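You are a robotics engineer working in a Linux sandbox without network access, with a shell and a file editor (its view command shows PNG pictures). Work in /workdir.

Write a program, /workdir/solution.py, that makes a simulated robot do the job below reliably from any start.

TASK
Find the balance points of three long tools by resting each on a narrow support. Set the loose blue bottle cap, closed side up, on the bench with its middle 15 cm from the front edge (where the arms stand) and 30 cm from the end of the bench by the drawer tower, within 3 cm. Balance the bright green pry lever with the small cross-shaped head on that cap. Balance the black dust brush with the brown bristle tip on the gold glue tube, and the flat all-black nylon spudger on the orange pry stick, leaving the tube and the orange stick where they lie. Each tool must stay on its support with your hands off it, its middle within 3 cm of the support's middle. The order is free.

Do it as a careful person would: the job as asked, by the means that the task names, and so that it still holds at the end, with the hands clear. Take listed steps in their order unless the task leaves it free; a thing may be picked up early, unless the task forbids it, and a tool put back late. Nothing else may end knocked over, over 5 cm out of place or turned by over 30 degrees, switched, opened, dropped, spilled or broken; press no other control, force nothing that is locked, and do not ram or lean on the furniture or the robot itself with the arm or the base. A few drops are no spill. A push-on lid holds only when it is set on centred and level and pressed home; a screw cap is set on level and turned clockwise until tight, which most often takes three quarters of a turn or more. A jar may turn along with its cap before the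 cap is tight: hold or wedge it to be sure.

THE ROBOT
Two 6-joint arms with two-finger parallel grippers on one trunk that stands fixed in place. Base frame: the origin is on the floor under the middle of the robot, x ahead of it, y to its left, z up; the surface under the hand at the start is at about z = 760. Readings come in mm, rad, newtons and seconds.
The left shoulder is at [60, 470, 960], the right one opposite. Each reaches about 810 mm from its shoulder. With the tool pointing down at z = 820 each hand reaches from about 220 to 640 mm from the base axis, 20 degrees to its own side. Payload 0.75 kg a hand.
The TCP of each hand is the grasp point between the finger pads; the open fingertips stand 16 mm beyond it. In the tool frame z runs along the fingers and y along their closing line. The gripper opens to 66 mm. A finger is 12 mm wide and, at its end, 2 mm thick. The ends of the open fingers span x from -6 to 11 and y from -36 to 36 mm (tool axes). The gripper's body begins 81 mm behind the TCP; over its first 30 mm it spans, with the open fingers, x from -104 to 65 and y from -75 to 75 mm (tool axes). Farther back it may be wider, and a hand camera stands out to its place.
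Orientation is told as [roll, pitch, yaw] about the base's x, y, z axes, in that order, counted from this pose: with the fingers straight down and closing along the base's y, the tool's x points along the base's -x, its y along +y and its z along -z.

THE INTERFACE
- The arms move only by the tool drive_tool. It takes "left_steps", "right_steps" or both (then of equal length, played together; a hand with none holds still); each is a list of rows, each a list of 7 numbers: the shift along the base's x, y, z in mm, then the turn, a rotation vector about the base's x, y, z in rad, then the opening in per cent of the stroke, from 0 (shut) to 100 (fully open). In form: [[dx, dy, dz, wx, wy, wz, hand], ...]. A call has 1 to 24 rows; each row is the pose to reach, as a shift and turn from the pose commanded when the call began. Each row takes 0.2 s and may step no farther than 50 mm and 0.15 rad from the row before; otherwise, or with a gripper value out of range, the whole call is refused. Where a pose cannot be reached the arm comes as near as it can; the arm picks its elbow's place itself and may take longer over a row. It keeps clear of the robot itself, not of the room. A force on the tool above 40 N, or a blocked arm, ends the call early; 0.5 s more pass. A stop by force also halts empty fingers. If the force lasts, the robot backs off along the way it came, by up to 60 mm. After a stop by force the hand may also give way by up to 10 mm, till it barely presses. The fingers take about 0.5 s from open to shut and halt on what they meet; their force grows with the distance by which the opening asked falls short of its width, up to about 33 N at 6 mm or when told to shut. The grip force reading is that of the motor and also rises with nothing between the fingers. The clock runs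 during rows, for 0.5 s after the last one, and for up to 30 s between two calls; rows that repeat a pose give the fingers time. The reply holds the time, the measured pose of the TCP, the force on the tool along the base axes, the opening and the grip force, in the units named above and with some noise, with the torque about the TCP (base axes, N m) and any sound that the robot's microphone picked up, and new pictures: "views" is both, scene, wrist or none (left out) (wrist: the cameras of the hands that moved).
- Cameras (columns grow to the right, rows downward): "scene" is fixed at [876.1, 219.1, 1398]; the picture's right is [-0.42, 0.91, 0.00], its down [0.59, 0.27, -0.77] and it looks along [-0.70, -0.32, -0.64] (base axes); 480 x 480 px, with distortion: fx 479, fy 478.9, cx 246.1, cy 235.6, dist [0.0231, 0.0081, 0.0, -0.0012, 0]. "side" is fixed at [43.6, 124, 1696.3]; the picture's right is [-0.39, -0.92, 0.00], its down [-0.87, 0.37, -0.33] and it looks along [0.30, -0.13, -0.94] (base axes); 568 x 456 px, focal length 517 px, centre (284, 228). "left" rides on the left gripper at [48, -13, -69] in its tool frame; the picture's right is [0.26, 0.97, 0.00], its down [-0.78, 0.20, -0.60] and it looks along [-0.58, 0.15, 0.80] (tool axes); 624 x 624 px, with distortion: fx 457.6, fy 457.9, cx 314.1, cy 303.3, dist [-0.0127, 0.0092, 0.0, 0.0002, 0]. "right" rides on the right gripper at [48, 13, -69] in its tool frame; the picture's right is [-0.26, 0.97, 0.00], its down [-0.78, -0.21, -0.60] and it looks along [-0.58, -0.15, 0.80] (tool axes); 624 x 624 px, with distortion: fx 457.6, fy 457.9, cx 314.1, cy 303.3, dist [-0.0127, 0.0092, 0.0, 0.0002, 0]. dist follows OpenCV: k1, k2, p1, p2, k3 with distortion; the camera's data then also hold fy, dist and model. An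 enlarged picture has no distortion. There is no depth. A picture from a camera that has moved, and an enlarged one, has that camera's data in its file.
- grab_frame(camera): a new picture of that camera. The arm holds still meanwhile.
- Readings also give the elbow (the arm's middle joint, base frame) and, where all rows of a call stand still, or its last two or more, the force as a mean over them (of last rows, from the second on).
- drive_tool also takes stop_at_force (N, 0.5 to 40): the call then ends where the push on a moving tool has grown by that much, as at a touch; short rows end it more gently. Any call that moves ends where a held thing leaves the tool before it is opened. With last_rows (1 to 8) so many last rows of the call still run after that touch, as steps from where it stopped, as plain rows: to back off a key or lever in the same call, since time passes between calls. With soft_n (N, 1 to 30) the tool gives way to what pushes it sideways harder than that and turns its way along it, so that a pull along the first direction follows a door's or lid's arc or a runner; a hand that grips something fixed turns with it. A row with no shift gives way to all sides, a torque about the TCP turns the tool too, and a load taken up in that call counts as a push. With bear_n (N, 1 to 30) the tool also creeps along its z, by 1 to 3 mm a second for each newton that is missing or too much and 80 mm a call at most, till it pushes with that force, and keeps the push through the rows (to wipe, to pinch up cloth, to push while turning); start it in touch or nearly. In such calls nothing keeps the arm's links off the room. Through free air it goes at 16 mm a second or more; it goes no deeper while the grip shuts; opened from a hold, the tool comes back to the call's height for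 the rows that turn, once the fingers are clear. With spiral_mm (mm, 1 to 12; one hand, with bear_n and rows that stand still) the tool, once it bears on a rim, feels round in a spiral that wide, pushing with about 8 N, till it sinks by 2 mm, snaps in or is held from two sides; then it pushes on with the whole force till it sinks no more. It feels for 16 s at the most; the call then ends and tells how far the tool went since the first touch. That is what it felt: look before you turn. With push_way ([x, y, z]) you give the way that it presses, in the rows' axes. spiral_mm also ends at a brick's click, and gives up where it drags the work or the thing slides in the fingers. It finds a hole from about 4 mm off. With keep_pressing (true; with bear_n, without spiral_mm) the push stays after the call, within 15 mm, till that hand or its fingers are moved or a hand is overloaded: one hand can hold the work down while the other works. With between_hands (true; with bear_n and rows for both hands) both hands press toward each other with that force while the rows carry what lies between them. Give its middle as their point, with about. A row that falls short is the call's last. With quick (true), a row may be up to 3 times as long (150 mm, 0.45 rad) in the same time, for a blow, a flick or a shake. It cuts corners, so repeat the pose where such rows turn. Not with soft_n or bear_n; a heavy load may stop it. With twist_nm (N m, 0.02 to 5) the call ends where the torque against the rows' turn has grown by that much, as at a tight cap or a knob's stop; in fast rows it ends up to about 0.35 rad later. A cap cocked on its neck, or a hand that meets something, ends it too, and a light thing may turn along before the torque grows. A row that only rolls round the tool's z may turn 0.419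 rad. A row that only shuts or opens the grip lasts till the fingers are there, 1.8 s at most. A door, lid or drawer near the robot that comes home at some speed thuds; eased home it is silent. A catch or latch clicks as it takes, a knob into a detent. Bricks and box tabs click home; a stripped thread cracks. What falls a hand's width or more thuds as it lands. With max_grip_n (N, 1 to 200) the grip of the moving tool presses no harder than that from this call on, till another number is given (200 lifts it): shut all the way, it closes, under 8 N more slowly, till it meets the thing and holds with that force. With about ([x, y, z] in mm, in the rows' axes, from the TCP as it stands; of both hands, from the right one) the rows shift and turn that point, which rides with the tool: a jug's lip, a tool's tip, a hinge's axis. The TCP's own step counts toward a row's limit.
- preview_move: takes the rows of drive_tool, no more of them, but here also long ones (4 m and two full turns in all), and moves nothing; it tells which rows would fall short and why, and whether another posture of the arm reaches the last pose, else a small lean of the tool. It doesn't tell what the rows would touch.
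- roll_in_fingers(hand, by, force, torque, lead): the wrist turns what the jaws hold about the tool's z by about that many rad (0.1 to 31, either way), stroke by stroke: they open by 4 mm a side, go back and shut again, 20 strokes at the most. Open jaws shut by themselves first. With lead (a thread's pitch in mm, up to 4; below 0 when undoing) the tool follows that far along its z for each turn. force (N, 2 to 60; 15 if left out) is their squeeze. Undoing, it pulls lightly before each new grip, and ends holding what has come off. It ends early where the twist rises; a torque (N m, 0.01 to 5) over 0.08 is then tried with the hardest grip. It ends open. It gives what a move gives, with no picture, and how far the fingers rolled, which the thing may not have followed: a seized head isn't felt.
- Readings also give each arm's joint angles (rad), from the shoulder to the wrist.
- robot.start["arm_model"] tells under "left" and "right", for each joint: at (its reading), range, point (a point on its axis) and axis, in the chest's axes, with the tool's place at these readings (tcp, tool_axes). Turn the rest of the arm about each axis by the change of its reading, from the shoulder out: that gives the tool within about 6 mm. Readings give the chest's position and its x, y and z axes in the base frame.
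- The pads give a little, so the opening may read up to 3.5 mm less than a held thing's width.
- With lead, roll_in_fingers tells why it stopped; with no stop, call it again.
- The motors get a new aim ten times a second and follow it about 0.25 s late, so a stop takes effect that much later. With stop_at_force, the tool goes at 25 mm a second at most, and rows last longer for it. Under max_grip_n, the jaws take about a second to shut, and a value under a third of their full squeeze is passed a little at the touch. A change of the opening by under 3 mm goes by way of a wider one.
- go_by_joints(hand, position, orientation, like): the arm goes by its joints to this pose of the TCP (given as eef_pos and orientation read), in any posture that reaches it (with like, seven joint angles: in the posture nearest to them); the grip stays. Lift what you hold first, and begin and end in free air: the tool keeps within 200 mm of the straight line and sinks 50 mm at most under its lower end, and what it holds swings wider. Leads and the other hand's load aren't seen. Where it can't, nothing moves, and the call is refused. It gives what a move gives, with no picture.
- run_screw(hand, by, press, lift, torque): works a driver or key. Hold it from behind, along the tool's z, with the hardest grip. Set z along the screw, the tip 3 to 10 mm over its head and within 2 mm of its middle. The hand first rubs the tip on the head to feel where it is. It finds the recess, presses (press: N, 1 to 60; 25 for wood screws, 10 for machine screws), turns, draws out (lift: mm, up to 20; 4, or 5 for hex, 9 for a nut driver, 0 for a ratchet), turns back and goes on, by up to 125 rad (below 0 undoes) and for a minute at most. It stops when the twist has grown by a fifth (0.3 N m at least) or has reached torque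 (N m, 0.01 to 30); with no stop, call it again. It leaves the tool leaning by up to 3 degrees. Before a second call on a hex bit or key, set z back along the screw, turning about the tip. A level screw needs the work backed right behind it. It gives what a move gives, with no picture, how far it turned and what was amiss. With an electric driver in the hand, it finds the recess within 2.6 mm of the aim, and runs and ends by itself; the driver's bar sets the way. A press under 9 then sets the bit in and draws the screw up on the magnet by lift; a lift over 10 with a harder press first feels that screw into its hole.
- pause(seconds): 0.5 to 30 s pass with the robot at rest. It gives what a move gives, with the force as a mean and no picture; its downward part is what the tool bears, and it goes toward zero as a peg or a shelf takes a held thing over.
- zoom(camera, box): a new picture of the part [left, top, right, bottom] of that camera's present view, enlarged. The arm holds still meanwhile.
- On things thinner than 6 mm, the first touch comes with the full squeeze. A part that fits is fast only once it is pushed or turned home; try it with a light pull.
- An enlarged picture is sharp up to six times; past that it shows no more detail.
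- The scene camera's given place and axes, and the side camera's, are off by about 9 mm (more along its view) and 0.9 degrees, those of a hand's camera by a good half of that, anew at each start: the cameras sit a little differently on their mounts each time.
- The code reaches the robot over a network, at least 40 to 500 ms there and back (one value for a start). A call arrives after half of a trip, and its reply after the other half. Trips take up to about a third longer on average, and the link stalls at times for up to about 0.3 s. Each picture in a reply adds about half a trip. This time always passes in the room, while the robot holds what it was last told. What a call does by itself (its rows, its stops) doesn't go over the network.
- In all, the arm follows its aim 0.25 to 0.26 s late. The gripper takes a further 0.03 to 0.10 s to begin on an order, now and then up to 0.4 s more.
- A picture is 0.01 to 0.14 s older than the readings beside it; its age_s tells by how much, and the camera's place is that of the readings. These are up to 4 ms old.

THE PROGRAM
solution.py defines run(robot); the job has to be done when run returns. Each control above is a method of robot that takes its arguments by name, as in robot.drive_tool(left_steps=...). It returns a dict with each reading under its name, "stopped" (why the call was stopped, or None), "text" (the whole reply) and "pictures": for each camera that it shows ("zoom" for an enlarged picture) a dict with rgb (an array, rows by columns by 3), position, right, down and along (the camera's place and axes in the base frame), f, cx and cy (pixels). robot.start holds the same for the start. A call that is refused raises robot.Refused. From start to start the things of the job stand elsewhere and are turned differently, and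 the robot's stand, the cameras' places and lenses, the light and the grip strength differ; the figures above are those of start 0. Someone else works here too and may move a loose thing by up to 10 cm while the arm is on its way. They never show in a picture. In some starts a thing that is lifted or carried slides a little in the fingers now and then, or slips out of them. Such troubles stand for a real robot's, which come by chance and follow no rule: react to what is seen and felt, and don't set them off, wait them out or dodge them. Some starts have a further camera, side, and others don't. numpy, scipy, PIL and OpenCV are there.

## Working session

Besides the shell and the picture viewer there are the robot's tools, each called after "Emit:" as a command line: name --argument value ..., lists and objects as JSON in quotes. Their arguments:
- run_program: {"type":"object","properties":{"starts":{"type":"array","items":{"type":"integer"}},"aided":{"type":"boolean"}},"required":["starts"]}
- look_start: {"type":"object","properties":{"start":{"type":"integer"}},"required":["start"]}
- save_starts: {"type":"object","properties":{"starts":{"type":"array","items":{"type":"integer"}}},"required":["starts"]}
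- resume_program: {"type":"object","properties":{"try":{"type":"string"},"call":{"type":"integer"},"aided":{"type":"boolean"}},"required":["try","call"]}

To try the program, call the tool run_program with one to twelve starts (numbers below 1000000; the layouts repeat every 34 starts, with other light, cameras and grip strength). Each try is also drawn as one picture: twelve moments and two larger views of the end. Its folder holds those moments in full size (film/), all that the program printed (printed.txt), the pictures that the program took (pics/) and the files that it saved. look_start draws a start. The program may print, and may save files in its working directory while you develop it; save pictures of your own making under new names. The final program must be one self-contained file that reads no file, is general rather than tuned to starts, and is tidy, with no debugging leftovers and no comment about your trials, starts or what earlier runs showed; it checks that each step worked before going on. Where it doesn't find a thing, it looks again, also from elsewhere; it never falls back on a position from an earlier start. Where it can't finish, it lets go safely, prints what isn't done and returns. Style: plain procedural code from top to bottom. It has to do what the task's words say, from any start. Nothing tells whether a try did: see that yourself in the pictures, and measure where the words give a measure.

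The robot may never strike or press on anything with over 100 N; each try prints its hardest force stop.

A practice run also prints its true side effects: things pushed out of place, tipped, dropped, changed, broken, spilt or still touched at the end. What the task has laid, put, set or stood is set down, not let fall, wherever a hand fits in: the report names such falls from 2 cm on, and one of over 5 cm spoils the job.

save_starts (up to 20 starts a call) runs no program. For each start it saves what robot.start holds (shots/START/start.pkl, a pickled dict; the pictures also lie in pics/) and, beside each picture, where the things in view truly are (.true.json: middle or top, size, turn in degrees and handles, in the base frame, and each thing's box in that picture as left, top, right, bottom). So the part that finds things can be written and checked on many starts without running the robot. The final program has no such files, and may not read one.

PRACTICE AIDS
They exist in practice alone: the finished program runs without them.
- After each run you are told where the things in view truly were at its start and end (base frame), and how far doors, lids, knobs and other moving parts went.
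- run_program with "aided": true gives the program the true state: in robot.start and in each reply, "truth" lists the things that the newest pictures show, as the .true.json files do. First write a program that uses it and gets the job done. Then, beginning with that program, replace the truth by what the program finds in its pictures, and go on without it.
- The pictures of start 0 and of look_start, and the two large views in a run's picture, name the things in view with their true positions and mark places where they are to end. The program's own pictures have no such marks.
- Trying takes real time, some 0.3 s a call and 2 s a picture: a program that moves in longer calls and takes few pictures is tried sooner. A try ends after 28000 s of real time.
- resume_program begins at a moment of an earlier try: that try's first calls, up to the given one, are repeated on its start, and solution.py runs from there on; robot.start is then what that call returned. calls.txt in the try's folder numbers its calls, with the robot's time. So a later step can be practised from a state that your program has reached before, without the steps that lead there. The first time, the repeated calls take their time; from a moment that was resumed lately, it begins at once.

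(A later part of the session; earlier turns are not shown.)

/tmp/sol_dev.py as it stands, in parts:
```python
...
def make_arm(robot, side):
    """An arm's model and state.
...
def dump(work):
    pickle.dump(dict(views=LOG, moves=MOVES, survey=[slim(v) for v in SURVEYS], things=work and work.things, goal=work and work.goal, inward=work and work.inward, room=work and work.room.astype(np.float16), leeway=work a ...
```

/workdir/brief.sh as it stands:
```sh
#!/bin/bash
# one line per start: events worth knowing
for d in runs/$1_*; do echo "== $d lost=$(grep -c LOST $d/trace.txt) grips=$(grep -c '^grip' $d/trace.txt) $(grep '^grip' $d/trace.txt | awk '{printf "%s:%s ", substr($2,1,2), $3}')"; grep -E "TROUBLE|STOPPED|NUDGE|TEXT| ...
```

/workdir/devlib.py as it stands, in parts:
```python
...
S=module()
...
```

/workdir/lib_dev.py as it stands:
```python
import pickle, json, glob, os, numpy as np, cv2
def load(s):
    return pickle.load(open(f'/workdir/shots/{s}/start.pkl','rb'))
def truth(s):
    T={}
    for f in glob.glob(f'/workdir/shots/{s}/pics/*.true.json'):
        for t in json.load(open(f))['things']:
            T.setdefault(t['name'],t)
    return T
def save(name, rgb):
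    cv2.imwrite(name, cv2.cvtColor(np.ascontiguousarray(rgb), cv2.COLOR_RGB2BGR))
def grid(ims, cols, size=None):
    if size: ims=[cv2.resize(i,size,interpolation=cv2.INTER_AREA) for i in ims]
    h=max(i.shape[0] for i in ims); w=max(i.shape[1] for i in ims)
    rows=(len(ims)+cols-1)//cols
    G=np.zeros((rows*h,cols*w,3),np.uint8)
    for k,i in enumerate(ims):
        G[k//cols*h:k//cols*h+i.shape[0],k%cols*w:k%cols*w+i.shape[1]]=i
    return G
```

Emit:
run_program --starts '[404,306,307,308,309,311,314,315,316,317]'

```text
start 404: the program ran to its end; ended at 350 s after 124 calls; force stops 0; side effects: none; picture: runs/030_start404/film.png
truly, at the start (base frame, mm): bottle cap middle [520.0, -260.0, 768.0], turned -90.0 degrees; repair bench top [460.0, 260.0, 760.0], turned -90.0 degrees; pry lever middle [439.0, -445.0, 762.0], turned -90.0 degrees; dust brush middle [325.0, -6.0, 764.0], turned -90.0 degrees; glue tube middle [441.0, -143.0, 769.0], turned 0.0 degrees; nylon spudger middle [422.0, 52.0, 762.0], turned -90.0 degrees; pry stick middle [398.0, 183.0, 761.0], turned 110.0 degrees; glue cap middle [441.0, -102.0, 769.0], turned 0.0 degrees; screw dish middle [565.0, 25.0, 767.0], turned -90.0 degrees; water bottle middle [580.0, -507.0, 844.0], turned -23.0 degrees; charger switch middle [614.0, -266.0, 783.0], turned to -12.0 degrees (shut -12.0, open 12.0); screen cloth middle [619.0, -377.0, 763.0], its own corners [[546.0, -318.0, 763.0], [561.0, -445.0, 765.0], [688.0, -435.0, 763.0], [673.0, -308.0, 763.0]], 100% lying open; temperature dial middle [663.0, -78.0, 790.0], turned to 0.0 degrees (shut 0.0, open 120.0); battery charger middle [690.0, -240.0, 787.0], turned -93.0 degrees; battery clip middle [722.0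, -242.0, 813.0], turned to -0.0 degrees (shut 0.0, open 100.0); warming plate switch middle [672.0, -115.0, 791.0], turned to -12.0 degrees (shut -12.0, open 12.0)
truly, at the end (base frame, mm): bottle cap middle [410.0, -248.0, 768.0], turned -90.0 degrees; repair bench top [460.0, 260.0, 760.0], turned -90.0 degrees; pry lever middle [416.0, -249.0, 778.0], turned -92.0 degrees; dust brush middle [436.0, -158.0, 773.0], turned -118.0 degrees; glue tube middle [441.0, -143.0, 769.0], turned 0.0 degrees; nylon spudger middle [396.0, 189.0, 765.0], turned -160.0 degrees; pry stick middle [398.0, 183.0, 761.0], turned 110.0 degrees; water bottle middle [580.0, -507.0, 844.0], turned -23.0 degrees; glue cap middle [441.0, -102.0, 769.0], turned 0.0 degrees; screen cloth middle [619.0, -377.0, 763.0], its own corners [[546.0, -318.0, 763.0], [561.0, -445.0, 765.0], [688.0, -435.0, 763.0], [673.0, -308.0, 763.0]], 100% lying open; charger switch middle [614.0, -266.0, 783.0], turned to -12.0 degrees (shut -12.0, open 12.0)
truly, parts that move: charger switch turns from -12 (shut) to 12 (open) degrees: -12 at the start, -12 to -12 on the way, -12 at the end; temperature dial turns from 0 (shut) to 120 (open) degrees: 0 at the start, 0 to 0 on the way, 0 at the end; battery clip turns from 0 (shut) to 100 (open) degrees: -0 at the start, -0 to -0 on the way, -0 at the end; warming plate switch turns from -12 (shut) to 12 (open) degrees: -12 at the start, -12 to -12 on the way, -12 at the end; wallet flap turns from 178 (shut) to 0 (open) degrees: 0 at the start, 0 to 0 on the way, 0 at the end; start key slides from 0 (shut) to 2 (open) mm: -0 at the start, -0 to -0 on the way, -0 at the end; bath lid turns from 0 (shut) to 100 (open) degrees: -0 at the start, -0 to -0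 on the way, -0 at the end

start 306: the program ran to its end; ended at 387 s after 129 calls; force stops 0; side effects: none; picture: runs/030_start306/film.png
truly, at the start (base frame, mm): bottle cap middle [470.0, -160.0, 768.0], turned -90.0 degrees; repair bench top [410.0, 360.0, 760.0], turned -90.0 degrees; pry lever middle [406.0, -352.0, 762.0], turned -90.0 degrees; dust brush middle [286.0, 107.0, 764.0], turned -90.0 degrees; glue tube middle [391.0, -43.0, 769.0], turned 0.0 degrees; nylon spudger middle [285.0, 138.0, 762.0], turned -90.0 degrees; pry stick middle [400.0, 201.0, 761.0], turned -155.0 degrees; glue cap middle [391.0, -2.0, 769.0], turned 0.0 degrees; screw dish middle [515.0, 125.0, 767.0], turned -90.0 degrees; water bottle middle [527.0, -402.0, 844.0], turned 155.0 degrees; charger switch middle [564.0, -166.0, 783.0], turned to -12.0 degrees (shut -12.0, open 12.0); screen cloth middle [569.0, -277.0, 763.0], its own corners [[496.0, -218.0, 763.0], [511.0, -345.0, 765.0], [639.0, -335.0, 763.0], [623.0, -208.0, 763.0]], 100% lying open; temperature dial middle [613.0, 22.0, 790.0], turned to 0.0 degrees (shut 0.0, open 120.0); warming plate switch middle [622.0, -15.0, 791.0], turned to -12.0 degrees (shut -12.0, open 12.0); battery charger middle [640.0, -140.0, 787.0], turned -93.0 degrees; battery clip middle [672.0, -142.0, 813.0], turned to -0.0 degrees (shut 0.0, open 100.0)
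truly, at the end (base frame, mm): bottle cap middle [361.0, -151.0, 768.0], turned -45.0 degrees; repair bench top [410.0, 360.0, 760.0], turned -90.0 degrees; pry lever middle [362.0, -148.0, 778.0], turned -40.0 degrees; dust brush middle [386.0, -57.0, 773.0], turned -119.0 degrees; glue tube middle [391.0, -43.0, 769.0], turned 0.0 degrees; nylon spudger middle [395.0, 199.0, 765.0], turned -66.0 degrees; pry stick middle [400.0, 201.0, 761.0], turned -155.0 degrees; water bottle middle [527.0, -402.0, 844.0], turned 155.0 degrees; screen cloth middle [569.0, -277.0, 763.0], its own corners [[496.0, -218.0, 763.0], [511.0, -345.0, 765.0], [639.0, -335.0, 763.0], [623.0, -208.0, 763.0]], 100% lying open; charger switch middle [564.0, -166.0, 783.0], turned to -12.0 degrees (shut -12.0, open 12.0); screw dish middle [515.0, 125.0, 767.0], turned -90.0 degrees
truly, parts that move: charger switch turns from -12 (shut) to 12 (open) degrees: -12 at the start, -12 to -12 on the way, -12 at the end; temperature dial turns from 0 (shut) to 120 (open) degrees: 0 at the start, 0 to 0 on the way, 0 at the end; warming plate switch turns from -12 (shut) to 12 (open) degrees: -12 at the start, -12 to -12 on the way, -12 at the end; battery clip turns from 0 (shut) to 100 (open) degrees: -0 at the start, -0 to -0 on the way, -0 at the end; start key slides from 0 (shut) to 2 (open) mm: -0 at the start, -0 to -0 on the way, -0 at the end; plus contact pin slides from 0 (shut) to 1 (open) mm: -0 at the start, -0 to -0 on the way, -0 at the end; minus contact pin slides from 0 (shut) to 1 (open) mm: -0 at the start, -0 to -0 on the way, -0 at the end; wallet flap turns from 178 (shut) to 0 (open) degrees: 0 at the start, 0 to 0 on the way, 0 at the end

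start 307: the program ran to its end; ended at 407 s after 125 calls; force stops 0; side effects: none; picture: runs/030_start307/film.png
truly, at the start (base frame, mm): bottle cap middle [470.0, -210.0, 768.0], turned -90.0 degrees; repair bench top [410.0, 310.0, 760.0], turned -90.0 degrees; pry lever middle [422.0, -325.0, 762.0], turned -90.0 degrees; dust brush middle [431.0, -16.0, 764.0], turned -90.0 degrees; glue tube middle [391.0, -93.0, 769.0], turned 0.0 degrees; nylon spudger middle [308.0, 132.0, 762.0], turned -90.0 degrees; pry stick middle [312.0, 256.0, 761.0], turned 81.0 degrees; glue cap middle [391.0, -52.0, 769.0], turned 0.0 degrees; screw dish middle [515.0, 75.0, 767.0], turned -90.0 degrees; charger switch middle [564.0, -216.0, 783.0], turned to -12.0 degrees (shut -12.0, open 12.0); screen cloth middle [569.0, -327.0, 763.0], its own corners [[496.0, -268.0, 763.0], [511.0, -395.0, 765.0], [639.0, -385.0, 763.0], [623.0, -258.0, 763.0]], 100% lying open; water bottle middle [562.0, -453.0, 844.0], turned 162.0 degrees; temperature dial middle [613.0, -28.0, 790.0], turned to 0.0 degrees (shut 0.0, open 120.0); battery charger middle [640.0, -190.0, 787.0], turned -93.0 degrees; battery clip middle [672.0, -192.0, 813.0], turned to -0.0 degrees (shut 0.0, open 100.0); warming plate switch middle [622.0, -65.0, 791.0], turned to -12.0 degrees (shut -12.0, open 12.0)
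truly, at the end (base frame, mm): bottle cap middle [363.0, -199.0, 768.0], turned -75.0 degrees; repair bench top [410.0, 310.0, 760.0], turned -90.0 degrees; pry lever middle [371.0, -197.0, 778.0], turned -78.0 degrees; dust brush middle [393.0, -110.0, 773.0], turned -64.0 degrees; glue tube middle [391.0, -93.0, 769.0], turned 0.0 degrees; nylon spudger middle [313.0, 263.0, 765.0], turned 171.0 degrees; pry stick middle [312.0, 256.0, 761.0], turned 81.0 degrees; water bottle middle [562.0, -453.0, 844.0], turned 162.0 degrees; screen cloth middle [569.0, -327.0, 763.0], its own corners [[496.0, -268.0, 763.0], [511.0, -395.0, 765.0], [639.0, -385.0, 763.0], [623.0, -258.0, 763.0]], 100% lying open; charger switch middle [564.0, -216.0, 783.0], turned to -12.0 degrees (shut -12.0, open 12.0); glue cap middle [391.0, -52.0, 769.0], turned 0.0 degrees
truly, parts that move: charger switch turns from -12 (shut) to 12 (open) degrees: -12 at the start, -12 to -12 on the way, -12 at the end; temperature dial turns from 0 (shut) to 120 (open) degrees: 0 at the start, 0 to 0 on the way, 0 at the end; battery clip turns from 0 (shut) to 100 (open) degrees: -0 at the start, -0 to -0 on the way, -0 at the end; warming plate switch turns from -12 (shut) to 12 (open) degrees: -12 at the start, -12 to -12 on the way, -12 at the end; wallet flap turns from 178 (shut) to 0 (open) degrees: 0 at the start, 0 to 0 on the way, 0 at the end; minus contact pin slides from 0 (shut) to 1 (open) mm: -0 at the start, -0 to -0 on the way, -0 at the end; start key slides from 0 (shut) to 2 (open) mm: -0 at the start, -0 to -0 on the way, -0 at the end; bath lid turns from 0 (shut) to 100 (open) degrees: -0 at the start, -0 to -0 on the way, -0 at the end

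start 308: the program ran to its end; ended at 425 s after 134 calls; force stops 0; side effects: none; picture: runs/030_start308/film.png
truly, at the start (base frame, mm): bottle cap middle [520.0, -160.0, 768.0], turned -90.0 degrees; repair bench top [460.0, 360.0, 760.0], turned -90.0 degrees; pry lever middle [363.0, -339.0, 762.0], turned -90.0 degrees; dust brush middle [355.0, 42.0, 764.0], turned -90.0 degrees; glue tube middle [441.0, -43.0, 769.0], turned 0.0 degrees; nylon spudger middle [379.0, 72.0, 762.0], turned -90.0 degrees; pry stick middle [386.0, 349.0, 761.0], turned -26.0 degrees; glue cap middle [441.0, -2.0, 769.0], turned 0.0 degrees; screw dish middle [565.0, 125.0, 767.0], turned -90.0 degrees; water bottle middle [600.0, -403.0, 844.0], turned 111.0 degrees; charger switch middle [614.0, -166.0, 783.0], turned to -12.0 degrees (shut -12.0, open 12.0); screen cloth middle [619.0, -277.0, 763.0], its own corners [[546.0, -218.0, 763.0], [561.0, -345.0, 765.0], [689.0, -335.0, 763.0], [673.0, -208.0, 763.0]], 100% lying open; temperature dial middle [663.0, 22.0, 790.0], turned to 0.0 degrees (shut 0.0, open 120.0); warming plate switch middle [672.0, -15.0, 791.0], turned to -12.0 degrees (shut -12.0, open 12.0); battery charger middle [690.0, -140.0, 787.0], turned -93.0 degrees; battery clip middle [722.0, -142.0, 813.0], turned to -0.0 degrees (shut 0.0, open 100.0)
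truly, at the end (base frame, mm): bottle cap middle [412.0, -144.0, 768.0], turned -62.0 degrees; repair bench top [460.0, 360.0, 760.0], turned -90.0 degrees; pry lever middle [421.0, -143.0, 778.0], turned -83.0 degrees; dust brush middle [444.0, -59.0, 773.0], turned -62.0 degrees; glue tube middle [441.0, -42.0, 769.0], turned 0.0 degrees; nylon spudger middle [376.0, 334.0, 765.0], turned -104.0 degrees; pry stick middle [386.0, 349.0, 761.0], turned -26.0 degrees; water bottle middle [600.0, -403.0, 844.0], turned 111.0 degrees; screen cloth middle [619.0, -277.0, 763.0], its own corners [[546.0, -218.0, 763.0], [561.0, -345.0, 765.0], [689.0, -335.0, 763.0], [673.0, -208.0, 763.0]], 100% lying open
truly, parts that move: charger switch turns from -12 (shut) to 12 (open) degrees: -12 at the start, -12 to -12 on the way, -12 at the end; temperature dial turns from 0 (shut) to 120 (open) degrees: 0 at the start, 0 to 0 on the way, 0 at the end; warming plate switch turns from -12 (shut) to 12 (open) degrees: -12 at the start, -12 to -12 on the way, -12 at the end; battery clip turns from 0 (shut) to 100 (open) degrees: -0 at the start, -0 to -0 on the way, -0 at the end; wallet flap turns from 178 (shut) to 0 (open) degrees: 0 at the start, 0 to 0 on the way, 0 at the end; start key slides from 0 (shut) to 2 (open) mm: -0 at the start, -0 to -0 on the way, -0 at the end; bath lid turns from 0 (shut) to 100 (open) degrees: -0 at the start, -0 to -0 on the way, -0 at the end

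start 309: the program ran to its end; ended at 398 s after 240 calls; force stops 0; side effects: water bottle/cap is still touched; picture: runs/030_start309/film.png
truly, at the start (base frame, mm): bottle cap middle [520.0, -160.0, 768.0], turned -90.0 degrees; repair bench top [460.0, 360.0, 760.0], turned -90.0 degrees; pry lever middle [388.0, -261.0, 762.0], turned -90.0 degrees; dust brush middle [521.0, 49.0, 764.0], turned -90.0 degrees; glue tube middle [441.0, -43.0, 769.0], turned 0.0 degrees; nylon spudger middle [435.0, 197.0, 762.0], turned -90.0 degrees; pry stick middle [458.0, 329.0, 761.0], turned 149.0 degrees; glue cap middle [441.0, -2.0, 769.0], turned 0.0 degrees; screw dish middle [565.0, 125.0, 767.0], turned -90.0 degrees; charger switch middle [614.0, -166.0, 783.0], turned to -12.0 degrees (shut -12.0, open 12.0); water bottle middle [576.0, -399.0, 844.0], turned -175.0 degrees; screen cloth middle [619.0, -277.0, 763.0], its own corners [[546.0, -218.0, 763.0], [561.0, -345.0, 765.0], [689.0, -335.0, 763.0], [673.0, -208.0, 763.0]], 100% lying open; temperature dial middle [663.0, 22.0, 790.0], turned to 0.0 degrees (shut 0.0, open 120.0); warming plate switch middle [672.0, -15.0, 791.0], turned to -12.0 degrees (shut -12.0, open 12.0)
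truly, at the end (base frame, mm): bottle cap middle [409.0, -152.0, 788.0], turned -48.0 degrees; repair bench top [460.0, 360.0, 760.0], turned -90.0 degrees; pry lever middle [388.0, -261.0, 762.0], turned -90.0 degrees; dust brush middle [444.0, -59.0, 772.0], turned 116.0 degrees; glue tube middle [442.0, -39.0, 769.0], turned 0.0 degrees; nylon spudger middle [452.0, 332.0, 765.0], turned -120.0 degrees; pry stick middle [458.0, 329.0, 761.0], turned 149.0 degrees; glue cap middle [442.0, 2.0, 769.0], turned 0.0 degrees; charger switch middle [614.0, -166.0, 783.0], turned to -12.0 degrees (shut -12.0, open 12.0); screen cloth middle [619.0, -277.0, 763.0], its own corners [[546.0, -218.0, 763.0], [561.0, -345.0, 765.0], [689.0, -335.0, 763.0], [673.0, -208.0, 763.0]], 100% lying open; battery charger middle [690.0, -140.0, 787.0], turned -93.0 degrees; water bottle middle [576.0, -399.0, 844.0], turned -175.0 degrees; warming plate switch middle [672.0, -15.0, 791.0], turned to -12.0 degrees (shut -12.0, open 12.0); temperature dial middle [663.0, 22.0, 790.0], turned to 0.0 degrees (shut 0.0, open 120.0); battery clip middle [722.0, -142.0, 813.0], turned to -0.0 degrees (shut 0.0, open 100.0); screw dish middle [565.0, 125.0, 767.0], turned -90.0 degrees
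truly, parts that move: charger switch turns from -12 (shut) to 12 (open) degrees: -12 at the start, -12 to -12 on the way, -12 at the end; temperature dial turns from 0 (shut) to 120 (open) degrees: 0 at the start, 0 to 0 on the way, 0 at the end; warming plate switch turns from -12 (shut) to 12 (open) degrees: -12 at the start, -12 to -12 on the way, -12 at the end; battery clip turns from 0 (shut) to 100 (open) degrees: -0 at the start, -0 to -0 on the way, -0 at the end; wallet flap turns from 178 (shut) to 0 (open) degrees: 0 at the start, 0 to 0 on the way, 0 at the end; start key slides from 0 (shut) to 2 (open) mm: -0 at the start, -0 to -0 on the way, -0 at the end
 row 1 steps farther than a row can; nothing moved
brush: row 1 steps farther than a row can; nothing moved
brush: row 1 steps farther than a row can; nothing moved
brush: row 1 steps farther than a row can; nothing moved
spudger: row 1 steps farther than a row can; nothing moved
spudger: row 1 steps farther than a row can; nothing moved
spudger: row 1 steps farther than a row can; nothing moved
spudger: row 1 steps farther than a row can; nothing moved
spudger: row 1 steps farther than a row can; nothing moved
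cap: row 1 steps farther than a row can; nothing moved
cap: row 1 steps farther than a row can; nothing moved
cap: row 1 steps farther than a row can; nothing moved
cap: row 1 steps farther than a row can; nothing moved
cap: row 1 steps farther than a row can; nothing moved
lever: row 1 steps farther than a row can; nothing moved
lever: row 1 steps farther than a row can; nothing moved
lever: row 1 steps farther than a row can; nothing moved
lever: row 1 steps farther than a row can; nothing moved
lever: row 1 steps farther than a row can; nothing moved
brush: row 1 steps farther than a row can; nothing moved
brush: row 1 steps farther than a row can; nothing moved
brush: row 1 steps farther than a row can; nothing moved
brush: row 1 steps farther than a row can; nothing moved
brush: row 1 steps farther than a row can; nothing moved
spudger: row 1 steps farther than a row can; nothing moved
spudger: row 1 steps farther than a row can; nothing moved
spudger: row 1 steps farther than a row can; nothing moved
spudger: row 1 steps farther than a row can; nothing moved
spudger: row 1 steps farther than a row can; nothing moved
cap: row 1 steps farther than a row can; nothing moved
cap: row 1 steps farther than a row can; nothing moved
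cap: row 1 steps farther than a row can; nothing moved
cap: row 1 steps farther than a row can; nothing moved
cap: row 1 steps farther than a row can; nothing moved
lever: row 1 steps farther than a row can; nothing moved
lever: row 1 steps farther than a row can; nothing moved
lever: row 1 steps farther than a row can; nothing moved
lever: row 1 steps farther than a row can; nothing moved
lever: row 1 steps farther than a row can; nothing moved
right arm: row 1 steps farther than a row can; nothing moved
right arm: row 1 steps farther than a row can; nothing moved
not done: the dust brush on the glue tube
not done: the spudger on the pry stick
not done: the bottle cap in its place
not done: the pry lever on the bottle cap

start 311: the program ran to its end; ended at 379 s after 130 calls; force stops 0; side effects: none; picture: runs/030_start311/film.png
truly, at the start (base frame, mm): bottle cap middle [520.0, -210.0, 768.0], turned -90.0 degrees; repair bench top [460.0, 310.0, 760.0], turned -90.0 degrees; pry lever middle [407.0, -354.0, 762.0], turned -90.0 degrees; dust brush middle [476.0, -2.0, 764.0], turned -90.0 degrees; glue tube middle [441.0, -93.0, 769.0], turned 0.0 degrees; nylon spudger middle [407.0, 218.0, 762.0], turned -90.0 degrees; pry stick middle [474.0, 139.0, 761.0], turned 35.0 degrees; glue cap middle [441.0, -52.0, 769.0], turned 0.0 degrees; water bottle middle [615.0, -457.0, 844.0], turned -20.0 degrees; screw dish middle [565.0, 75.0, 767.0], turned -90.0 degrees; charger switch middle [614.0, -216.0, 783.0], turned to -12.0 degrees (shut -12.0, open 12.0); screen cloth middle [619.0, -327.0, 763.0], its own corners [[546.0, -268.0, 763.0], [561.0, -395.0, 765.0], [689.0, -385.0, 763.0], [673.0, -258.0, 763.0]], 100% lying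 open; battery charger middle [690.0, -190.0, 787.0], turned -93.0 degrees; battery clip middle [722.0, -192.0, 813.0], turned to -0.0 degrees (shut 0.0, open 100.0); temperature dial middle [663.0, -28.0, 790.0], turned to 0.0 degrees (shut 0.0, open 120.0); warming plate switch middle [672.0, -65.0, 791.0], turned to -12.0 degrees (shut -12.0, open 12.0)
truly, at the end (base frame, mm): bottle cap middle [411.0, -198.0, 768.0], turned -93.0 degrees; repair bench top [460.0, 310.0, 760.0], turned -90.0 degrees; pry lever middle [417.0, -199.0, 778.0], turned -89.0 degrees; dust brush middle [445.0, -108.0, 773.0], turned 117.0 degrees; glue tube middle [441.0, -92.0, 769.0], turned 0.0 degrees; nylon spudger middle [471.0, 137.0, 765.0], turned -55.0 degrees; pry stick middle [474.0, 139.0, 761.0], turned 35.0 degrees; water bottle middle [615.0, -457.0, 844.0], turned -20.0 degrees; screen cloth middle [619.0, -327.0, 763.0], its own corners [[546.0, -268.0, 763.0], [561.0, -395.0, 765.0], [689.0, -385.0, 763.0], [673.0, -258.0, 763.0]], 100% lying open; charger switch middle [614.0, -216.0, 783.0], turned to -12.0 degrees (shut -12.0, open 12.0); glue cap middle [441.0, -51.0, 769.0], turned 0.0 degrees
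truly, parts that move: charger switch turns from -12 (shut) to 12 (open) degrees: -12 at the start, -12 to -12 on the way, -12 at the end; battery clip turns from 0 (shut) to 100 (open) degrees: -0 at the start, -0 to -0 on the way, -0 at the end; temperature dial turns from 0 (shut) to 120 (open) degrees: 0 at the start, 0 to 0 on the way, 0 at the end; warming plate switch turns from -12 (shut) to 12 (open) degrees: -12 at the start, -12 to -12 on the way, -12 at the end; wallet flap turns from 178 (shut) to 0 (open) degrees: 0 at the start, 0 to 0 on the way, 0 at the end; start key slides from 0 (shut) to 2 (open) mm: -0 at the start, -0 to -0 on the way, -0 at the end; bath lid turns from 0 (shut) to 100 (open) degrees: -0 at the start, -0 to -0 on the way, -0 at the end

start 314: the program ran to its end; ended at 390 s after 125 calls; force stops 0; side effects: none; picture: runs/030_start314/film.png
truly, at the start (base frame, mm): bottle cap middle [520.0, -60.0, 768.0], turned -90.0 degrees; repair bench top [460.0, 460.0, 760.0], turned -90.0 degrees; pry lever middle [294.0, -173.0, 762.0], turned -90.0 degrees; dust brush middle [462.0, 128.0, 764.0], turned -90.0 degrees; glue tube middle [441.0, 57.0, 769.0], turned 0.0 degrees; nylon spudger middle [378.0, 191.0, 762.0], turned -90.0 degrees; pry stick middle [352.0, 297.0, 761.0], turned 176.0 degrees; glue cap middle [441.0, 98.0, 769.0], turned 0.0 degrees; charger switch middle [614.0, -66.0, 783.0], turned to -12.0 degrees (shut -12.0, open 12.0); water bottle middle [624.0, -292.0, 844.0], turned -34.0 degrees; screen cloth middle [619.0, -177.0, 763.0], its own corners [[546.0, -118.0, 763.0], [561.0, -245.0, 765.0], [689.0, -235.0, 763.0], [673.0, -108.0, 763.0]], 100% lying open; screw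 dish middle [565.0, 225.0, 767.0], turned -90.0 degrees; battery charger middle [690.0, -40.0, 787.0], turned -93.0 degrees; temperature dial middle [663.0, 122.0, 790.0], turned to 0.0 degrees (shut 0.0, open 120.0); battery clip middle [722.0, -42.0, 813.0], turned to -0.0 degrees (shut 0.0, open 100.0); warming plate switch middle [672.0, 85.0, 791.0], turned to -12.0 degrees (shut -12.0, open 12.0)
truly, at the end (base frame, mm): bottle cap middle [409.0, -53.0, 768.0], turned -107.0 degrees; repair bench top [460.0, 460.0, 760.0], turned -90.0 degrees; pry lever middle [408.0, -57.0, 778.0], turned -174.0 degrees; dust brush middle [435.0, 40.0, 772.0], turned -118.0 degrees; glue tube middle [442.0, 58.0, 769.0], turned 0.0 degrees; nylon spudger middle [347.0, 299.0, 765.0], turned -93.0 degrees; pry stick middle [352.0, 297.0, 761.0], turned 176.0 degrees; water bottle middle [624.0, -292.0, 844.0], turned -34.0 degrees; screw dish middle [565.0, 225.0, 767.0], turned -90.0 degrees; glue cap middle [442.0, 99.0, 769.0], turned 0.0 degrees
truly, parts that move: charger switch turns from -12 (shut) to 12 (open) degrees: -12 at the start, -12 to -12 on the way, -12 at the end; temperature dial turns from 0 (shut) to 120 (open) degrees: 0 at the start, 0 to 0 on the way, 0 at the end; battery clip turns from 0 (shut) to 100 (open) degrees: -0 at the start, -0 to -0 on the way, -0 at the end; warming plate switch turns from -12 (shut) to 12 (open) degrees: -12 at the start, -12 to -12 on the way, -12 at the end; start key slides from 0 (shut) to 2 (open) mm: -0 at the start, -0 to -0 on the way, -0 at the end

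start 315: the program ran to its end; ended at 380 s after 134 calls; force stops 0; side effects: none; picture: runs/030_start315/film.png
truly, at the start (base frame, mm): bottle cap middle [520.0, -160.0, 768.0], turned -90.0 degrees; repair bench top [460.0, 360.0, 760.0], turned -90.0 degrees; pry lever middle [365.0, -272.0, 762.0], turned -90.0 degrees; dust brush middle [374.0, 46.0, 764.0], turned -90.0 degrees; glue tube middle [441.0, -43.0, 769.0], turned 0.0 degrees; nylon spudger middle [393.0, 105.0, 762.0], turned -90.0 degrees; pry stick middle [490.0, 278.0, 761.0], turned -71.0 degrees; glue cap middle [441.0, -2.0, 769.0], turned 0.0 degrees; charger switch middle [614.0, -166.0, 783.0], turned to -12.0 degrees (shut -12.0, open 12.0); screw dish middle [565.0, 125.0, 767.0], turned -90.0 degrees; screen cloth middle [619.0, -277.0, 763.0], its own corners [[546.0, -218.0, 763.0], [561.0, -345.0, 765.0], [689.0, -335.0, 763.0], [673.0, -208.0, 763.0]], 100% lying open; water bottle middle [606.0, -406.0, 844.0], turned 174.0 degrees; battery charger middle [690.0, -140.0, 787.0], turned -93.0 degrees; battery clip middle [722.0, -142.0, 813.0], turned to -0.0 degrees (shut 0.0, open 100.0); warming plate switch middle [672.0, -15.0, 791.0], turned to -12.0 degrees (shut -12.0, open 12.0); temperature dial middle [663.0, 22.0, 790.0], turned to 0.0 degrees (shut 0.0, open 120.0)
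truly, at the end (base frame, mm): bottle cap middle [409.0, -155.0, 768.0], turned -91.0 degrees; repair bench top [460.0, 360.0, 760.0], turned -90.0 degrees; pry lever middle [416.0, -156.0, 778.0], turned -92.0 degrees; dust brush middle [444.0, -60.0, 773.0], turned -63.0 degrees; glue tube middle [441.0, -43.0, 769.0], turned 0.0 degrees; nylon spudger middle [487.0, 284.0, 765.0], turned -161.0 degrees; pry stick middle [490.0, 278.0, 761.0], turned -71.0 degrees; water bottle middle [606.0, -406.0, 844.0], turned 174.0 degrees; screen cloth middle [619.0, -277.0, 763.0], its own corners [[546.0, -218.0, 763.0], [561.0, -345.0, 765.0], [689.0, -335.0, 763.0], [673.0, -208.0, 763.0]], 100% lying open
truly, parts that move: charger switch turns from -12 (shut) to 12 (open) degrees: -12 at the start, -12 to -12 on the way, -12 at the end; battery clip turns from 0 (shut) to 100 (open) degrees: -0 at the start, -0 to -0 on the way, -0 at the end; warming plate switch turns from -12 (shut) to 12 (open) degrees: -12 at the start, -12 to -12 on the way, -12 at the end; temperature dial turns from 0 (shut) to 120 (open) degrees: 0 at the start, 0 to 0 on the way, 0 at the end; wallet flap turns from 178 (shut) to 0 (open) degrees: 0 at the start, 0 to 0 on the way, 0 at the end; start key slides from 0 (shut) to 2 (open) mm: -0 at the start, -0 to -0 on the way, -0 at the end

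start 316: the program ran to its end; ended at 377 s after 125 calls; force stops 0; side effects: none; picture: runs/030_start316/film.png
truly, at the start (base frame, mm): bottle cap middle [470.0, -210.0, 768.0], turned -90.0 degrees; repair bench top [410.0, 310.0, 760.0], turned -90.0 degrees; pry lever middle [436.0, -293.0, 762.0], turned -90.0 degrees; dust brush middle [334.0, 55.0, 764.0], turned -90.0 degrees; glue tube middle [391.0, -93.0, 769.0], turned 0.0 degrees; nylon spudger middle [295.0, 142.0, 762.0], turned -90.0 degrees; pry stick middle [433.0, 154.0, 761.0], turned -40.0 degrees; charger switch middle [564.0, -216.0, 783.0], turned to -12.0 degrees (shut -12.0, open 12.0); water bottle middle [532.0, -452.0, 844.0], turned -25.0 degrees; screen cloth middle [569.0, -327.0, 763.0], its own corners [[496.0, -268.0, 763.0], [511.0, -395.0, 765.0], [639.0, -385.0, 763.0], [623.0, -258.0, 763.0]], 100% lying open; glue cap middle [391.0, -52.0, 769.0], turned 0.0 degrees; battery charger middle [640.0, -190.0, 787.0], turned -93.0 degrees; battery clip middle [672.0, -192.0, 813.0], turned to -0.0 degrees (shut 0.0, open 100.0); warming plate switch middle [622.0, -65.0, 791.0], turned to -12.0 degrees (shut -12.0, open 12.0); screw dish middle [515.0, 75.0, 767.0], turned -90.0 degrees; temperature dial middle [613.0, -28.0, 790.0], turned to 0.0 degrees (shut 0.0, open 120.0)
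truly, at the end (base frame, mm): bottle cap middle [364.0, -196.0, 768.0], turned -84.0 degrees; repair bench top [410.0, 310.0, 760.0], turned -90.0 degrees; pry lever middle [370.0, -196.0, 778.0], turned -89.0 degrees; dust brush middle [395.0, -110.0, 772.0], turned -65.0 degrees; glue tube middle [391.0, -92.0, 769.0], turned 0.0 degrees; nylon spudger middle [429.0, 158.0, 765.0], turned -130.0 degrees; pry stick middle [433.0, 154.0, 761.0], turned -40.0 degrees; water bottle middle [532.0, -452.0, 844.0], turned -25.0 degrees; screen cloth middle [569.0, -327.0, 763.0], its own corners [[496.0, -268.0, 763.0], [511.0, -395.0, 765.0], [639.0, -385.0, 763.0], [623.0, -258.0, 763.0]], 100% lying open; charger switch middle [564.0, -216.0, 783.0], turned to -12.0 degrees (shut -12.0, open 12.0); glue cap middle [391.0, -51.0, 769.0], turned 0.0 degrees
truly, parts that move: charger switch turns from -12 (shut) to 12 (open) degrees: -12 at the start, -12 to -12 on the way, -12 at the end; battery clip turns from 0 (shut) to 100 (open) degrees: -0 at the start, -0 to -0 on the way, -0 at the end; warming plate switch turns from -12 (shut) to 12 (open) degrees: -12 at the start, -12 to -12 on the way, -12 at the end; temperature dial turns from 0 (shut) to 120 (open) degrees: 0 at the start, 0 to 0 on the way, 0 at the end; wallet flap turns from 178 (shut) to 0 (open) degrees: 0 at the start, 0 to 0 on the way, 0 at the end; start key slides from 0 (shut) to 2 (open) mm: -0 at the start, -0 to -0 on the way, -0 at the end

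start 317: the program ran to its end; ended at 391 s after 128 calls; force stops 0; side effects: none; picture: runs/030_start317/film.png
truly, at the start (base frame, mm): bottle cap middle [470.0, -210.0, 768.0], turned -90.0 degrees; repair bench top [410.0, 310.0, 760.0], turned -90.0 degrees; pry lever middle [247.0, -333.0, 762.0], turned -90.0 degrees; dust brush middle [339.0, 107.0, 764.0], turned -90.0 degrees; glue tube middle [391.0, -93.0, 769.0], turned 0.0 degrees; nylon spudger middle [363.0, 68.0, 762.0], turned -90.0 degrees; pry stick middle [398.0, 297.0, 761.0], turned 103.0 degrees; glue cap middle [391.0, -52.0, 769.0], turned 0.0 degrees; charger switch middle [564.0, -216.0, 783.0], turned to -12.0 degrees (shut -12.0, open 12.0); screw dish middle [515.0, 75.0, 767.0], turned -90.0 degrees; water bottle middle [522.0, -458.0, 844.0], turned -113.0 degrees; screen cloth middle [569.0, -327.0, 763.0], its own corners [[496.0, -268.0, 763.0], [511.0, -395.0, 765.0], [639.0, -385.0, 763.0], [623.0, -258.0, 763.0]], 100% lying open; battery charger middle [640.0, -190.0, 787.0], turned -93.0 degrees; battery clip middle [672.0, -192.0, 813.0], turned to -0.0 degrees (shut 0.0, open 100.0); warming plate switch middle [622.0, -65.0, 791.0], turned to -12.0 degrees (shut -12.0, open 12.0); temperature dial middle [613.0, -28.0, 790.0], turned to 0.0 degrees (shut 0.0, open 120.0)
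truly, at the end (base frame, mm): bottle cap middle [361.0, -199.0, 768.0], turned -93.0 degrees; repair bench top [410.0, 310.0, 760.0], turned -90.0 degrees; pry lever middle [367.0, -198.0, 778.0], turned -90.0 degrees; dust brush middle [396.0, -112.0, 771.0], turned -68.0 degrees; glue tube middle [391.0, -92.0, 769.0], turned 0.0 degrees; nylon spudger middle [396.0, 305.0, 765.0], turned -167.0 degrees; pry stick middle [398.0, 297.0, 761.0], turned 103.0 degrees; water bottle middle [522.0, -458.0, 844.0], turned -113.0 degrees; screen cloth middle [569.0, -327.0, 763.0], its own corners [[496.0, -268.0, 763.0], [511.0, -395.0, 765.0], [639.0, -385.0, 763.0], [623.0, -258.0, 763.0]], 100% lying open; charger switch middle [564.0, -216.0, 783.0], turned to -12.0 degrees (shut -12.0, open 12.0); glue cap middle [391.0, -51.0, 769.0], turned 0.0 degrees
truly, parts that move: charger switch turns from -12 (shut) to 12 (open) degrees: -12 at the start, -12 to -12 on the way, -12 at the end; battery clip turns from 0 (shut) to 100 (open) degrees: -0 at the start, -0 to -0 on the way, -0 at the end; warming plate switch turns from -12 (shut) to 12 (open) degrees: -12 at the start, -12 to -12 on the way, -12 at the end; temperature dial turns from 0 (shut) to 120 (open) degrees: 0 at the start, 0 to 0 on the way, 0 at the end; wallet flap turns from 178 (shut) to 0 (open) degrees: 0 at the start, 0 to 0 on the way, 0 at the end; start key slides from 0 (shut) to 2 (open) mm: -0 at the start, -0 to -0 on the way, -0 at the end
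```

```bash
cd /workdir; n=$(grep -n "TROUBLE" runs/030_start309/trace.txt | head -1 | cut -d: -f1); sed -n "$((n-12)),$((n+2))p" runs/030_start309/trace.txt | cut -c1-210; grep -c . runs/030_start309/calls.txt; python - <<'E'
from devlib import *
import types
L=pickle.load(open('runs/030_start309/log.pkl','rb')); M=L['moves']; np.set_printoptions(precision=3)
a=S.make_arm(types.SimpleNamespace(start=load(3)),'right')
for m in M[-4:]: print(m['side'],m['view'],'q',m['q'],'aim-q',m['last']-m['q'],'F',m['force'],'n',len(m['path']))
E
./brief.sh 030 | grep -v "stops so far\|row 1 steps" | cut -c1-170
```

```text
plan cap 1.14 right [523.1, -156.9, 765.6] [ 0.3  -0.55  0.  ] hold [-1.2, 0.0, -2.0] end [413.0, -149.0, 768.0] [ 0.79 -0.55  0.  ]
 see 49 right ok aim [523.1, -156.9, 50.6] err [2.9, -4.8, -8.0] [-0.3, -0.1, -0.4] shift [5.0, -7.4, -4.0] [-0.4, 2.4, -2.9] w 54.8 F [-0.9, 0.0, -0.2]
  still cap 0.41 [0.3, 0.0, 0.0] shown 1.00
 see 50 right ok aim [523.1, -156.9, 25.6] err [0.8, -1.9, -0.9] [-0.0, -0.1, 0.1] shift [5.6, -7.5, -4.0] [-0.5, 2.2, -3.1] w 54.8 F [0.4, -0.3, 1.2]
  still cap 0.39 [0.5, 0.0, 0.0] shown 1.00
 see 51 right ok aim [523.1, -156.9, 5.1] err [2.8, -0.4, 3.6] [-0.2, -0.5, 0.2] shift [6.2, -8.1, -3.7] [-0.5, 2.1, -3.1] w 54.8 F [-1.4, -2.0, 2.4]
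 see 52 right ok aim [523.1, -156.9, 3.0] err [1.6, -1.4, 2.8] [-0.1, -0.5, -0.0] shift [6.6, -8.3, -3.6] [-0.5, 2.0, -3.1] w 54.8 F [1.7, 0.8, 0.8]
grip cap 30.7 [524.2, -158.1, 765.6]
 see 53 right ok aim [524.2, -158.1, 26.6] err [0.2, 0.0, 4.8] [-0.2, -0.1, 0.4] shift [5.8, -7.6, -4.2] [-0.4, 2.3, -3.0] w 30.7 F [4.3, 3.0, -4.5]
 see 54 right ok aim [468.8, -153.3, 26.6] err [-1.3, -0.7, -1.9] [-0.2, 0.6, 0.7] shift [5.4, -7.3, -4.9] [-0.6, 2.5, -2.7] w 30.7 F [5.5, 3.9, -8.9]
 see 55 right ok aim [413.5, -148.5, 26.6] err [-8.6, 11.5, 5.3] [1.7, 1.1, 3.6] shift [1.5, 0.8, -2.8] [0.9, 3.6, -1.1] w 30.7 F [6.5, 6.2, -5.4]
 see 56 right ok aim [413.5, -148.5, 9.6] err [-0.6, -1.6, 1.6] [0.6, -0.2, 0.1] shift [1.7, 1.9, -2.8] [1.3, 3.5, -1.1] w 30.7 F [-0.3, -1.0, 1.0]
TROUBLE row 1 steps farther than a row can; nothing moved
TROUBLE row 1 steps farther than a row can; nothing moved
TEXT 302.9 right hand out of reach, approached as far as the arm can: row 3 (row 3: the arm can't take that pose from this posture; short by 4.0 mm and 0.017 rad)
168
right 54 q [ 0.706  0.508  1.907 -0.461  0.159  0.533] aim-q [ 0.008 -0.017 -0.011 -0.076  0.012  0.081] F [ 5.5  3.9 -8.9] n 5
right 55 q [ 0.747  0.412  2.074  0.638  0.081 -0.751] aim-q [ 0.006 -0.007 -0.006 -0.189 -0.018  0.194] F [ 6.5  6.2 -5.4] n 5
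right 56 q [ 0.739  0.461  2.094  0.841 -0.01  -0.927] aim-q [ 0.006  0.007 -0.013 -2.377  0.04   2.386] F [-0.3 -1.   1. ] n 7
right 57 q [ 0.734  0.443  2.095  0.806  0.02  -1.084] aim-q [ 0.008 -0.034 -0.014  1.87  -0.06  -1.836] F [ 3.2  6.8 -8.4] n 4
== runs/030_start306 lost=0 grips=5 br:6.0 br:6.6 sp:6.1 ca:30.9 le:6.2 
brush apart 18.6 lift 10.8 tilt -0.7 gap -11.7;spudger apart 6.8 lift 3.4 tilt 0.1 gap -4.7;lever apart 10.7 lift 15.8 tilt -1.0 gap -14.9;
== runs/030_start307 lost=0 grips=5 br:5.8 br:6.1 sp:6.1 ca:31.0 le:6.1 
brush apart 20.4 lift 10.0 tilt -0.6 gap -12.2;spudger apart 7.9 lift 3.3 tilt 0.0 gap -4.6;lever apart 13.0 lift 15.7 tilt -0.6 gap -15.2;
== runs/030_start308 lost=0 grips=5 br:5.6 br:5.9 sp:6.2 ca:30.8 le:6.2 
brush apart 19.6 lift 9.2 tilt -0.9 gap -11.9;spudger apart 18.1 lift 3.2 tilt -0.0 gap -5.2;lever apart 13.1 lift 15.6 tilt -1.0 gap -15.2;
== runs/030_start309 lost=0 grips=4 br:5.5 br:5.9 sp:5.5 ca:30.7 
      1 TEXT 302.9 right hand out of reach, approached as far as the arm can: row 3 (row 3: the arm can't take that pose from this posture; short by 4.0 mm and 0.017 rad)
brush apart 25.0 lift 8.8 tilt -1.7 gap -12.5;spudger apart 133.9 lift 0.0 tilt 0.0 gap 70.4;spudger apart 7.4 lift 3.4 tilt 0.0 gap -5.2;
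== runs/030_start311 lost=0 grips=5 br:6.3 br:6.3 sp:5.7 ca:30.9 le:6.1 
brush apart 18.9 lift 9.7 tilt -0.7 gap -12.1;spudger apart 5.4 lift 3.5 tilt -0.3 gap -5.2;lever apart 11.7 lift 15.8 tilt -1.4 gap -15.4;
== runs/030_start314 lost=0 grips=5 br:6.4 br:6.4 sp:6.0 ca:30.8 le:6.4 
brush apart 21.7 lift 9.2 tilt -1.0 gap -11.5;spudger apart 6.9 lift 3.8 tilt -0.2 gap -4.5;lever apart 11.8 lift 16.5 tilt -1.1 gap -14.2;
== runs/030_start315 lost=0 grips=5 br:6.1 br:6.2 sp:5.8 ca:31.0 le:6.2 
brush apart 22.7 lift 9.4 tilt -2.0 gap -11.7;spudger apart 5.1 lift 2.2 tilt -1.2 gap -4.8;lever apart 12.3 lift 16.1 tilt -1.0 gap -15.4;
== runs/030_start316 lost=0 grips=5 br:5.3 br:6.3 sp:5.3 ca:31.0 le:6.3 
brush apart 21.3 lift 9.0 tilt -1.3 gap -12.2;spudger apart 4.0 lift 2.8 tilt -0.5 gap -4.6;lever apart 11.4 lift 15.5 tilt -0.8 gap -15.5;
== runs/030_start317 lost=0 grips=5 br:6.0 br:6.7 sp:6.2 ca:30.7 le:6.0 
brush apart 23.2 lift 8.3 tilt -2.6 gap -12.1;spudger apart 8.7 lift 3.2 tilt 1.1 gap -4.7;lever apart 11.8 lift 15.9 tilt -0.9 gap -15.2;
== runs/030_start404 lost=0 grips=5 br:6.2 br:6.8 sp:5.5 ca:31.0 le:6.2 
brush apart 18.1 lift 10.3 tilt -1.2 gap -10.7;spudger apart 7.7 lift 3.2 tilt -0.3 gap -4.9;lever apart 11.8 lift 15.7 tilt -0.8 gap -15.6;
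```

```bash
cd /workdir; cat > t60.py <<'E'
import pickle,glob,numpy as np,os
out=[]
if not os.path.exists('/tmp/moves.pkl'):
    for f in sorted(glob.glob('/workdir/runs/02[2-7]_*/log.pkl')+glob.glob('/workdir/runs/030_*/log.pkl')):
        M=pickle.load(open(f,'rb'))['moves']; out.append((f[14:26],M))
    pickle.dump(out,open('/tmp/moves.pkl','wb'))
R=pickle.load(open('/tmp/moves.pkl','rb'))
A=np.array([np.r_[m['q'],m['aims'][-1]-m['q'],m['learn'],m['held']] for r,M in R for m in M])
print(len(A)); np.set_printoptions(precision=3,suppress=True,linewidth=160)
for lo,hi in ((-1,.1),(.1,.2),(.2,.3),(.3,.4),(.4,.5),(.5,.7),(.7,1),(1,3)):
    B=A[(A[:,4]>=lo)&(A[:,4]<hi)&(A[:,12]>0)]
    if len(B): print(lo,hi,len(B),'max|lag|',np.abs(B[:,6:12]).max(0),'max|q4|',np.abs(B[:,3]).max().round(2))
print([(r[:3]+r[9:],round(min(m['q'][4] for m in M),2)) for r,M in R if min(m['q'][4] for m in M)<0.5])
print('q range',A[:,:6].min(0),A[:,:6].max(0))
E
python t60.py; python - <<'E'
from devlib import *
import types
st=load(3); a=S.make_arm(types.SimpleNamespace(start=st),'right'); np.set_printoptions(precision=3)
print(a.points,a.axes,a.zero,np.array(st['arm_model']['right']['range'])[S.JOINTS],a.tool[:,2],sep='\n')
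E
```

```text
9502
-1 0.1 5 max|lag| [0.011 0.043 0.018 2.378 0.063 2.386] max|q4| 0.86
0.1 0.2 9 max|lag| [0.013 0.027 0.021 0.156 0.02  0.161] max|q4| 1.37
0.2 0.3 21 max|lag| [0.009 0.025 0.023 0.081 0.013 0.082] max|q4| 1.83
0.3 0.4 43 max|lag| [0.011 0.031 0.03  0.067 0.022 0.073] max|q4| 1.22
0.4 0.5 63 max|lag| [0.014 0.041 0.029 0.07  0.019 0.074] max|q4| 1.5
0.5 0.7 325 max|lag| [0.022 0.054 0.054 0.049 0.046 0.058] max|q4| 1.26
0.7 1 1517 max|lag| [0.026 0.049 0.069 0.043 0.061 0.05 ] max|q4| 0.85
1 3 5598 max|lag| [0.042 0.057 0.083 0.033 0.054 0.052] max|q4| 0.58
[('022106', np.float64(0.49)), ('022112', np.float64(0.46)), ('022113', np.float64(0.47)), ('022114', np.float64(0.44)), ('022116', np.float64(0.48)), ('023114', np.float64(0.36)), ('023123', np.float64(0.48)), ('023128', np.float64(0.46)), ('023140', np.float64(0.11)), ('024124', np.float64(0.44)), ('024125', np.float64(0.48)), ('024131', np.float64(0.45)), ('024132', np.float64(0.5)), ('024174', np.float64(0.17)), ('025205', np.float64(0.46)), ('025207', np.float64(0.5)), ('025215', np.float64(0.48)), ('025219', np.float64(0.08)), ('025228', np.float64(0.32)), ('026240', np.float64(0.38)), ('026243', np.float64(0.25)), ('026249', np.float64(0.48)), ('026264', np.float64(0.23)), ('027312', np.float64(0.18)), ('027318', np.float64(0.29)), ('027319', np.float64(0.34)), ('027321', np.float64(0.24)), ('027331', np.float64(0.45)), ('027334', np.float64(0.27)), ('027335', np.float64(0.28)), ('027336', np.float64(0.33)), ('030306', np.float64(0.06)), ('030307', np.float64(0.21)), ('030308', np.float64(0.23)), ('030309', np.float64(-0.01)), ('030311', np.float64(0.23)), ('030315', np.float64(0.38)), ('030316', np.float64(0.41)), ('030317', np.float64(0.15)), ('030404', np.float64(0.32))]
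q range [-0.199 -0.53   0.492 -1.992 -0.01  -1.335] [1.333 1.111 2.658 1.356 2.051 2.615]
[[  59.906 -470.012  912.   ]
 [  59.906 -470.012  960.1  ]
 [ 138.426 -372.228 1239.1  ]
 [ 263.657 -216.353 1238.4  ]
 [ 326.272 -138.365 1238.1  ]
 [ 325.672 -139.265 1133.4  ]]
[[ 0.     0.     1.   ]
 [-0.78   0.626  0.   ]
 [-0.78   0.626  0.   ]
 [ 0.626  0.78  -0.003]
 [-0.78   0.626 -0.002]
 [-0.005 -0.009 -1.   ]]
[ 0.894  0.226  1.348 -0.002  1.578  0.892]
[[-3.054  3.054]
 [-1.815  1.222]
 [ 0.035  3.107]
 [-3.054  3.054]
 [-1.833  2.199]
 [-3.054  3.054]]
[-0.005 -0.009 -1.   ]
```

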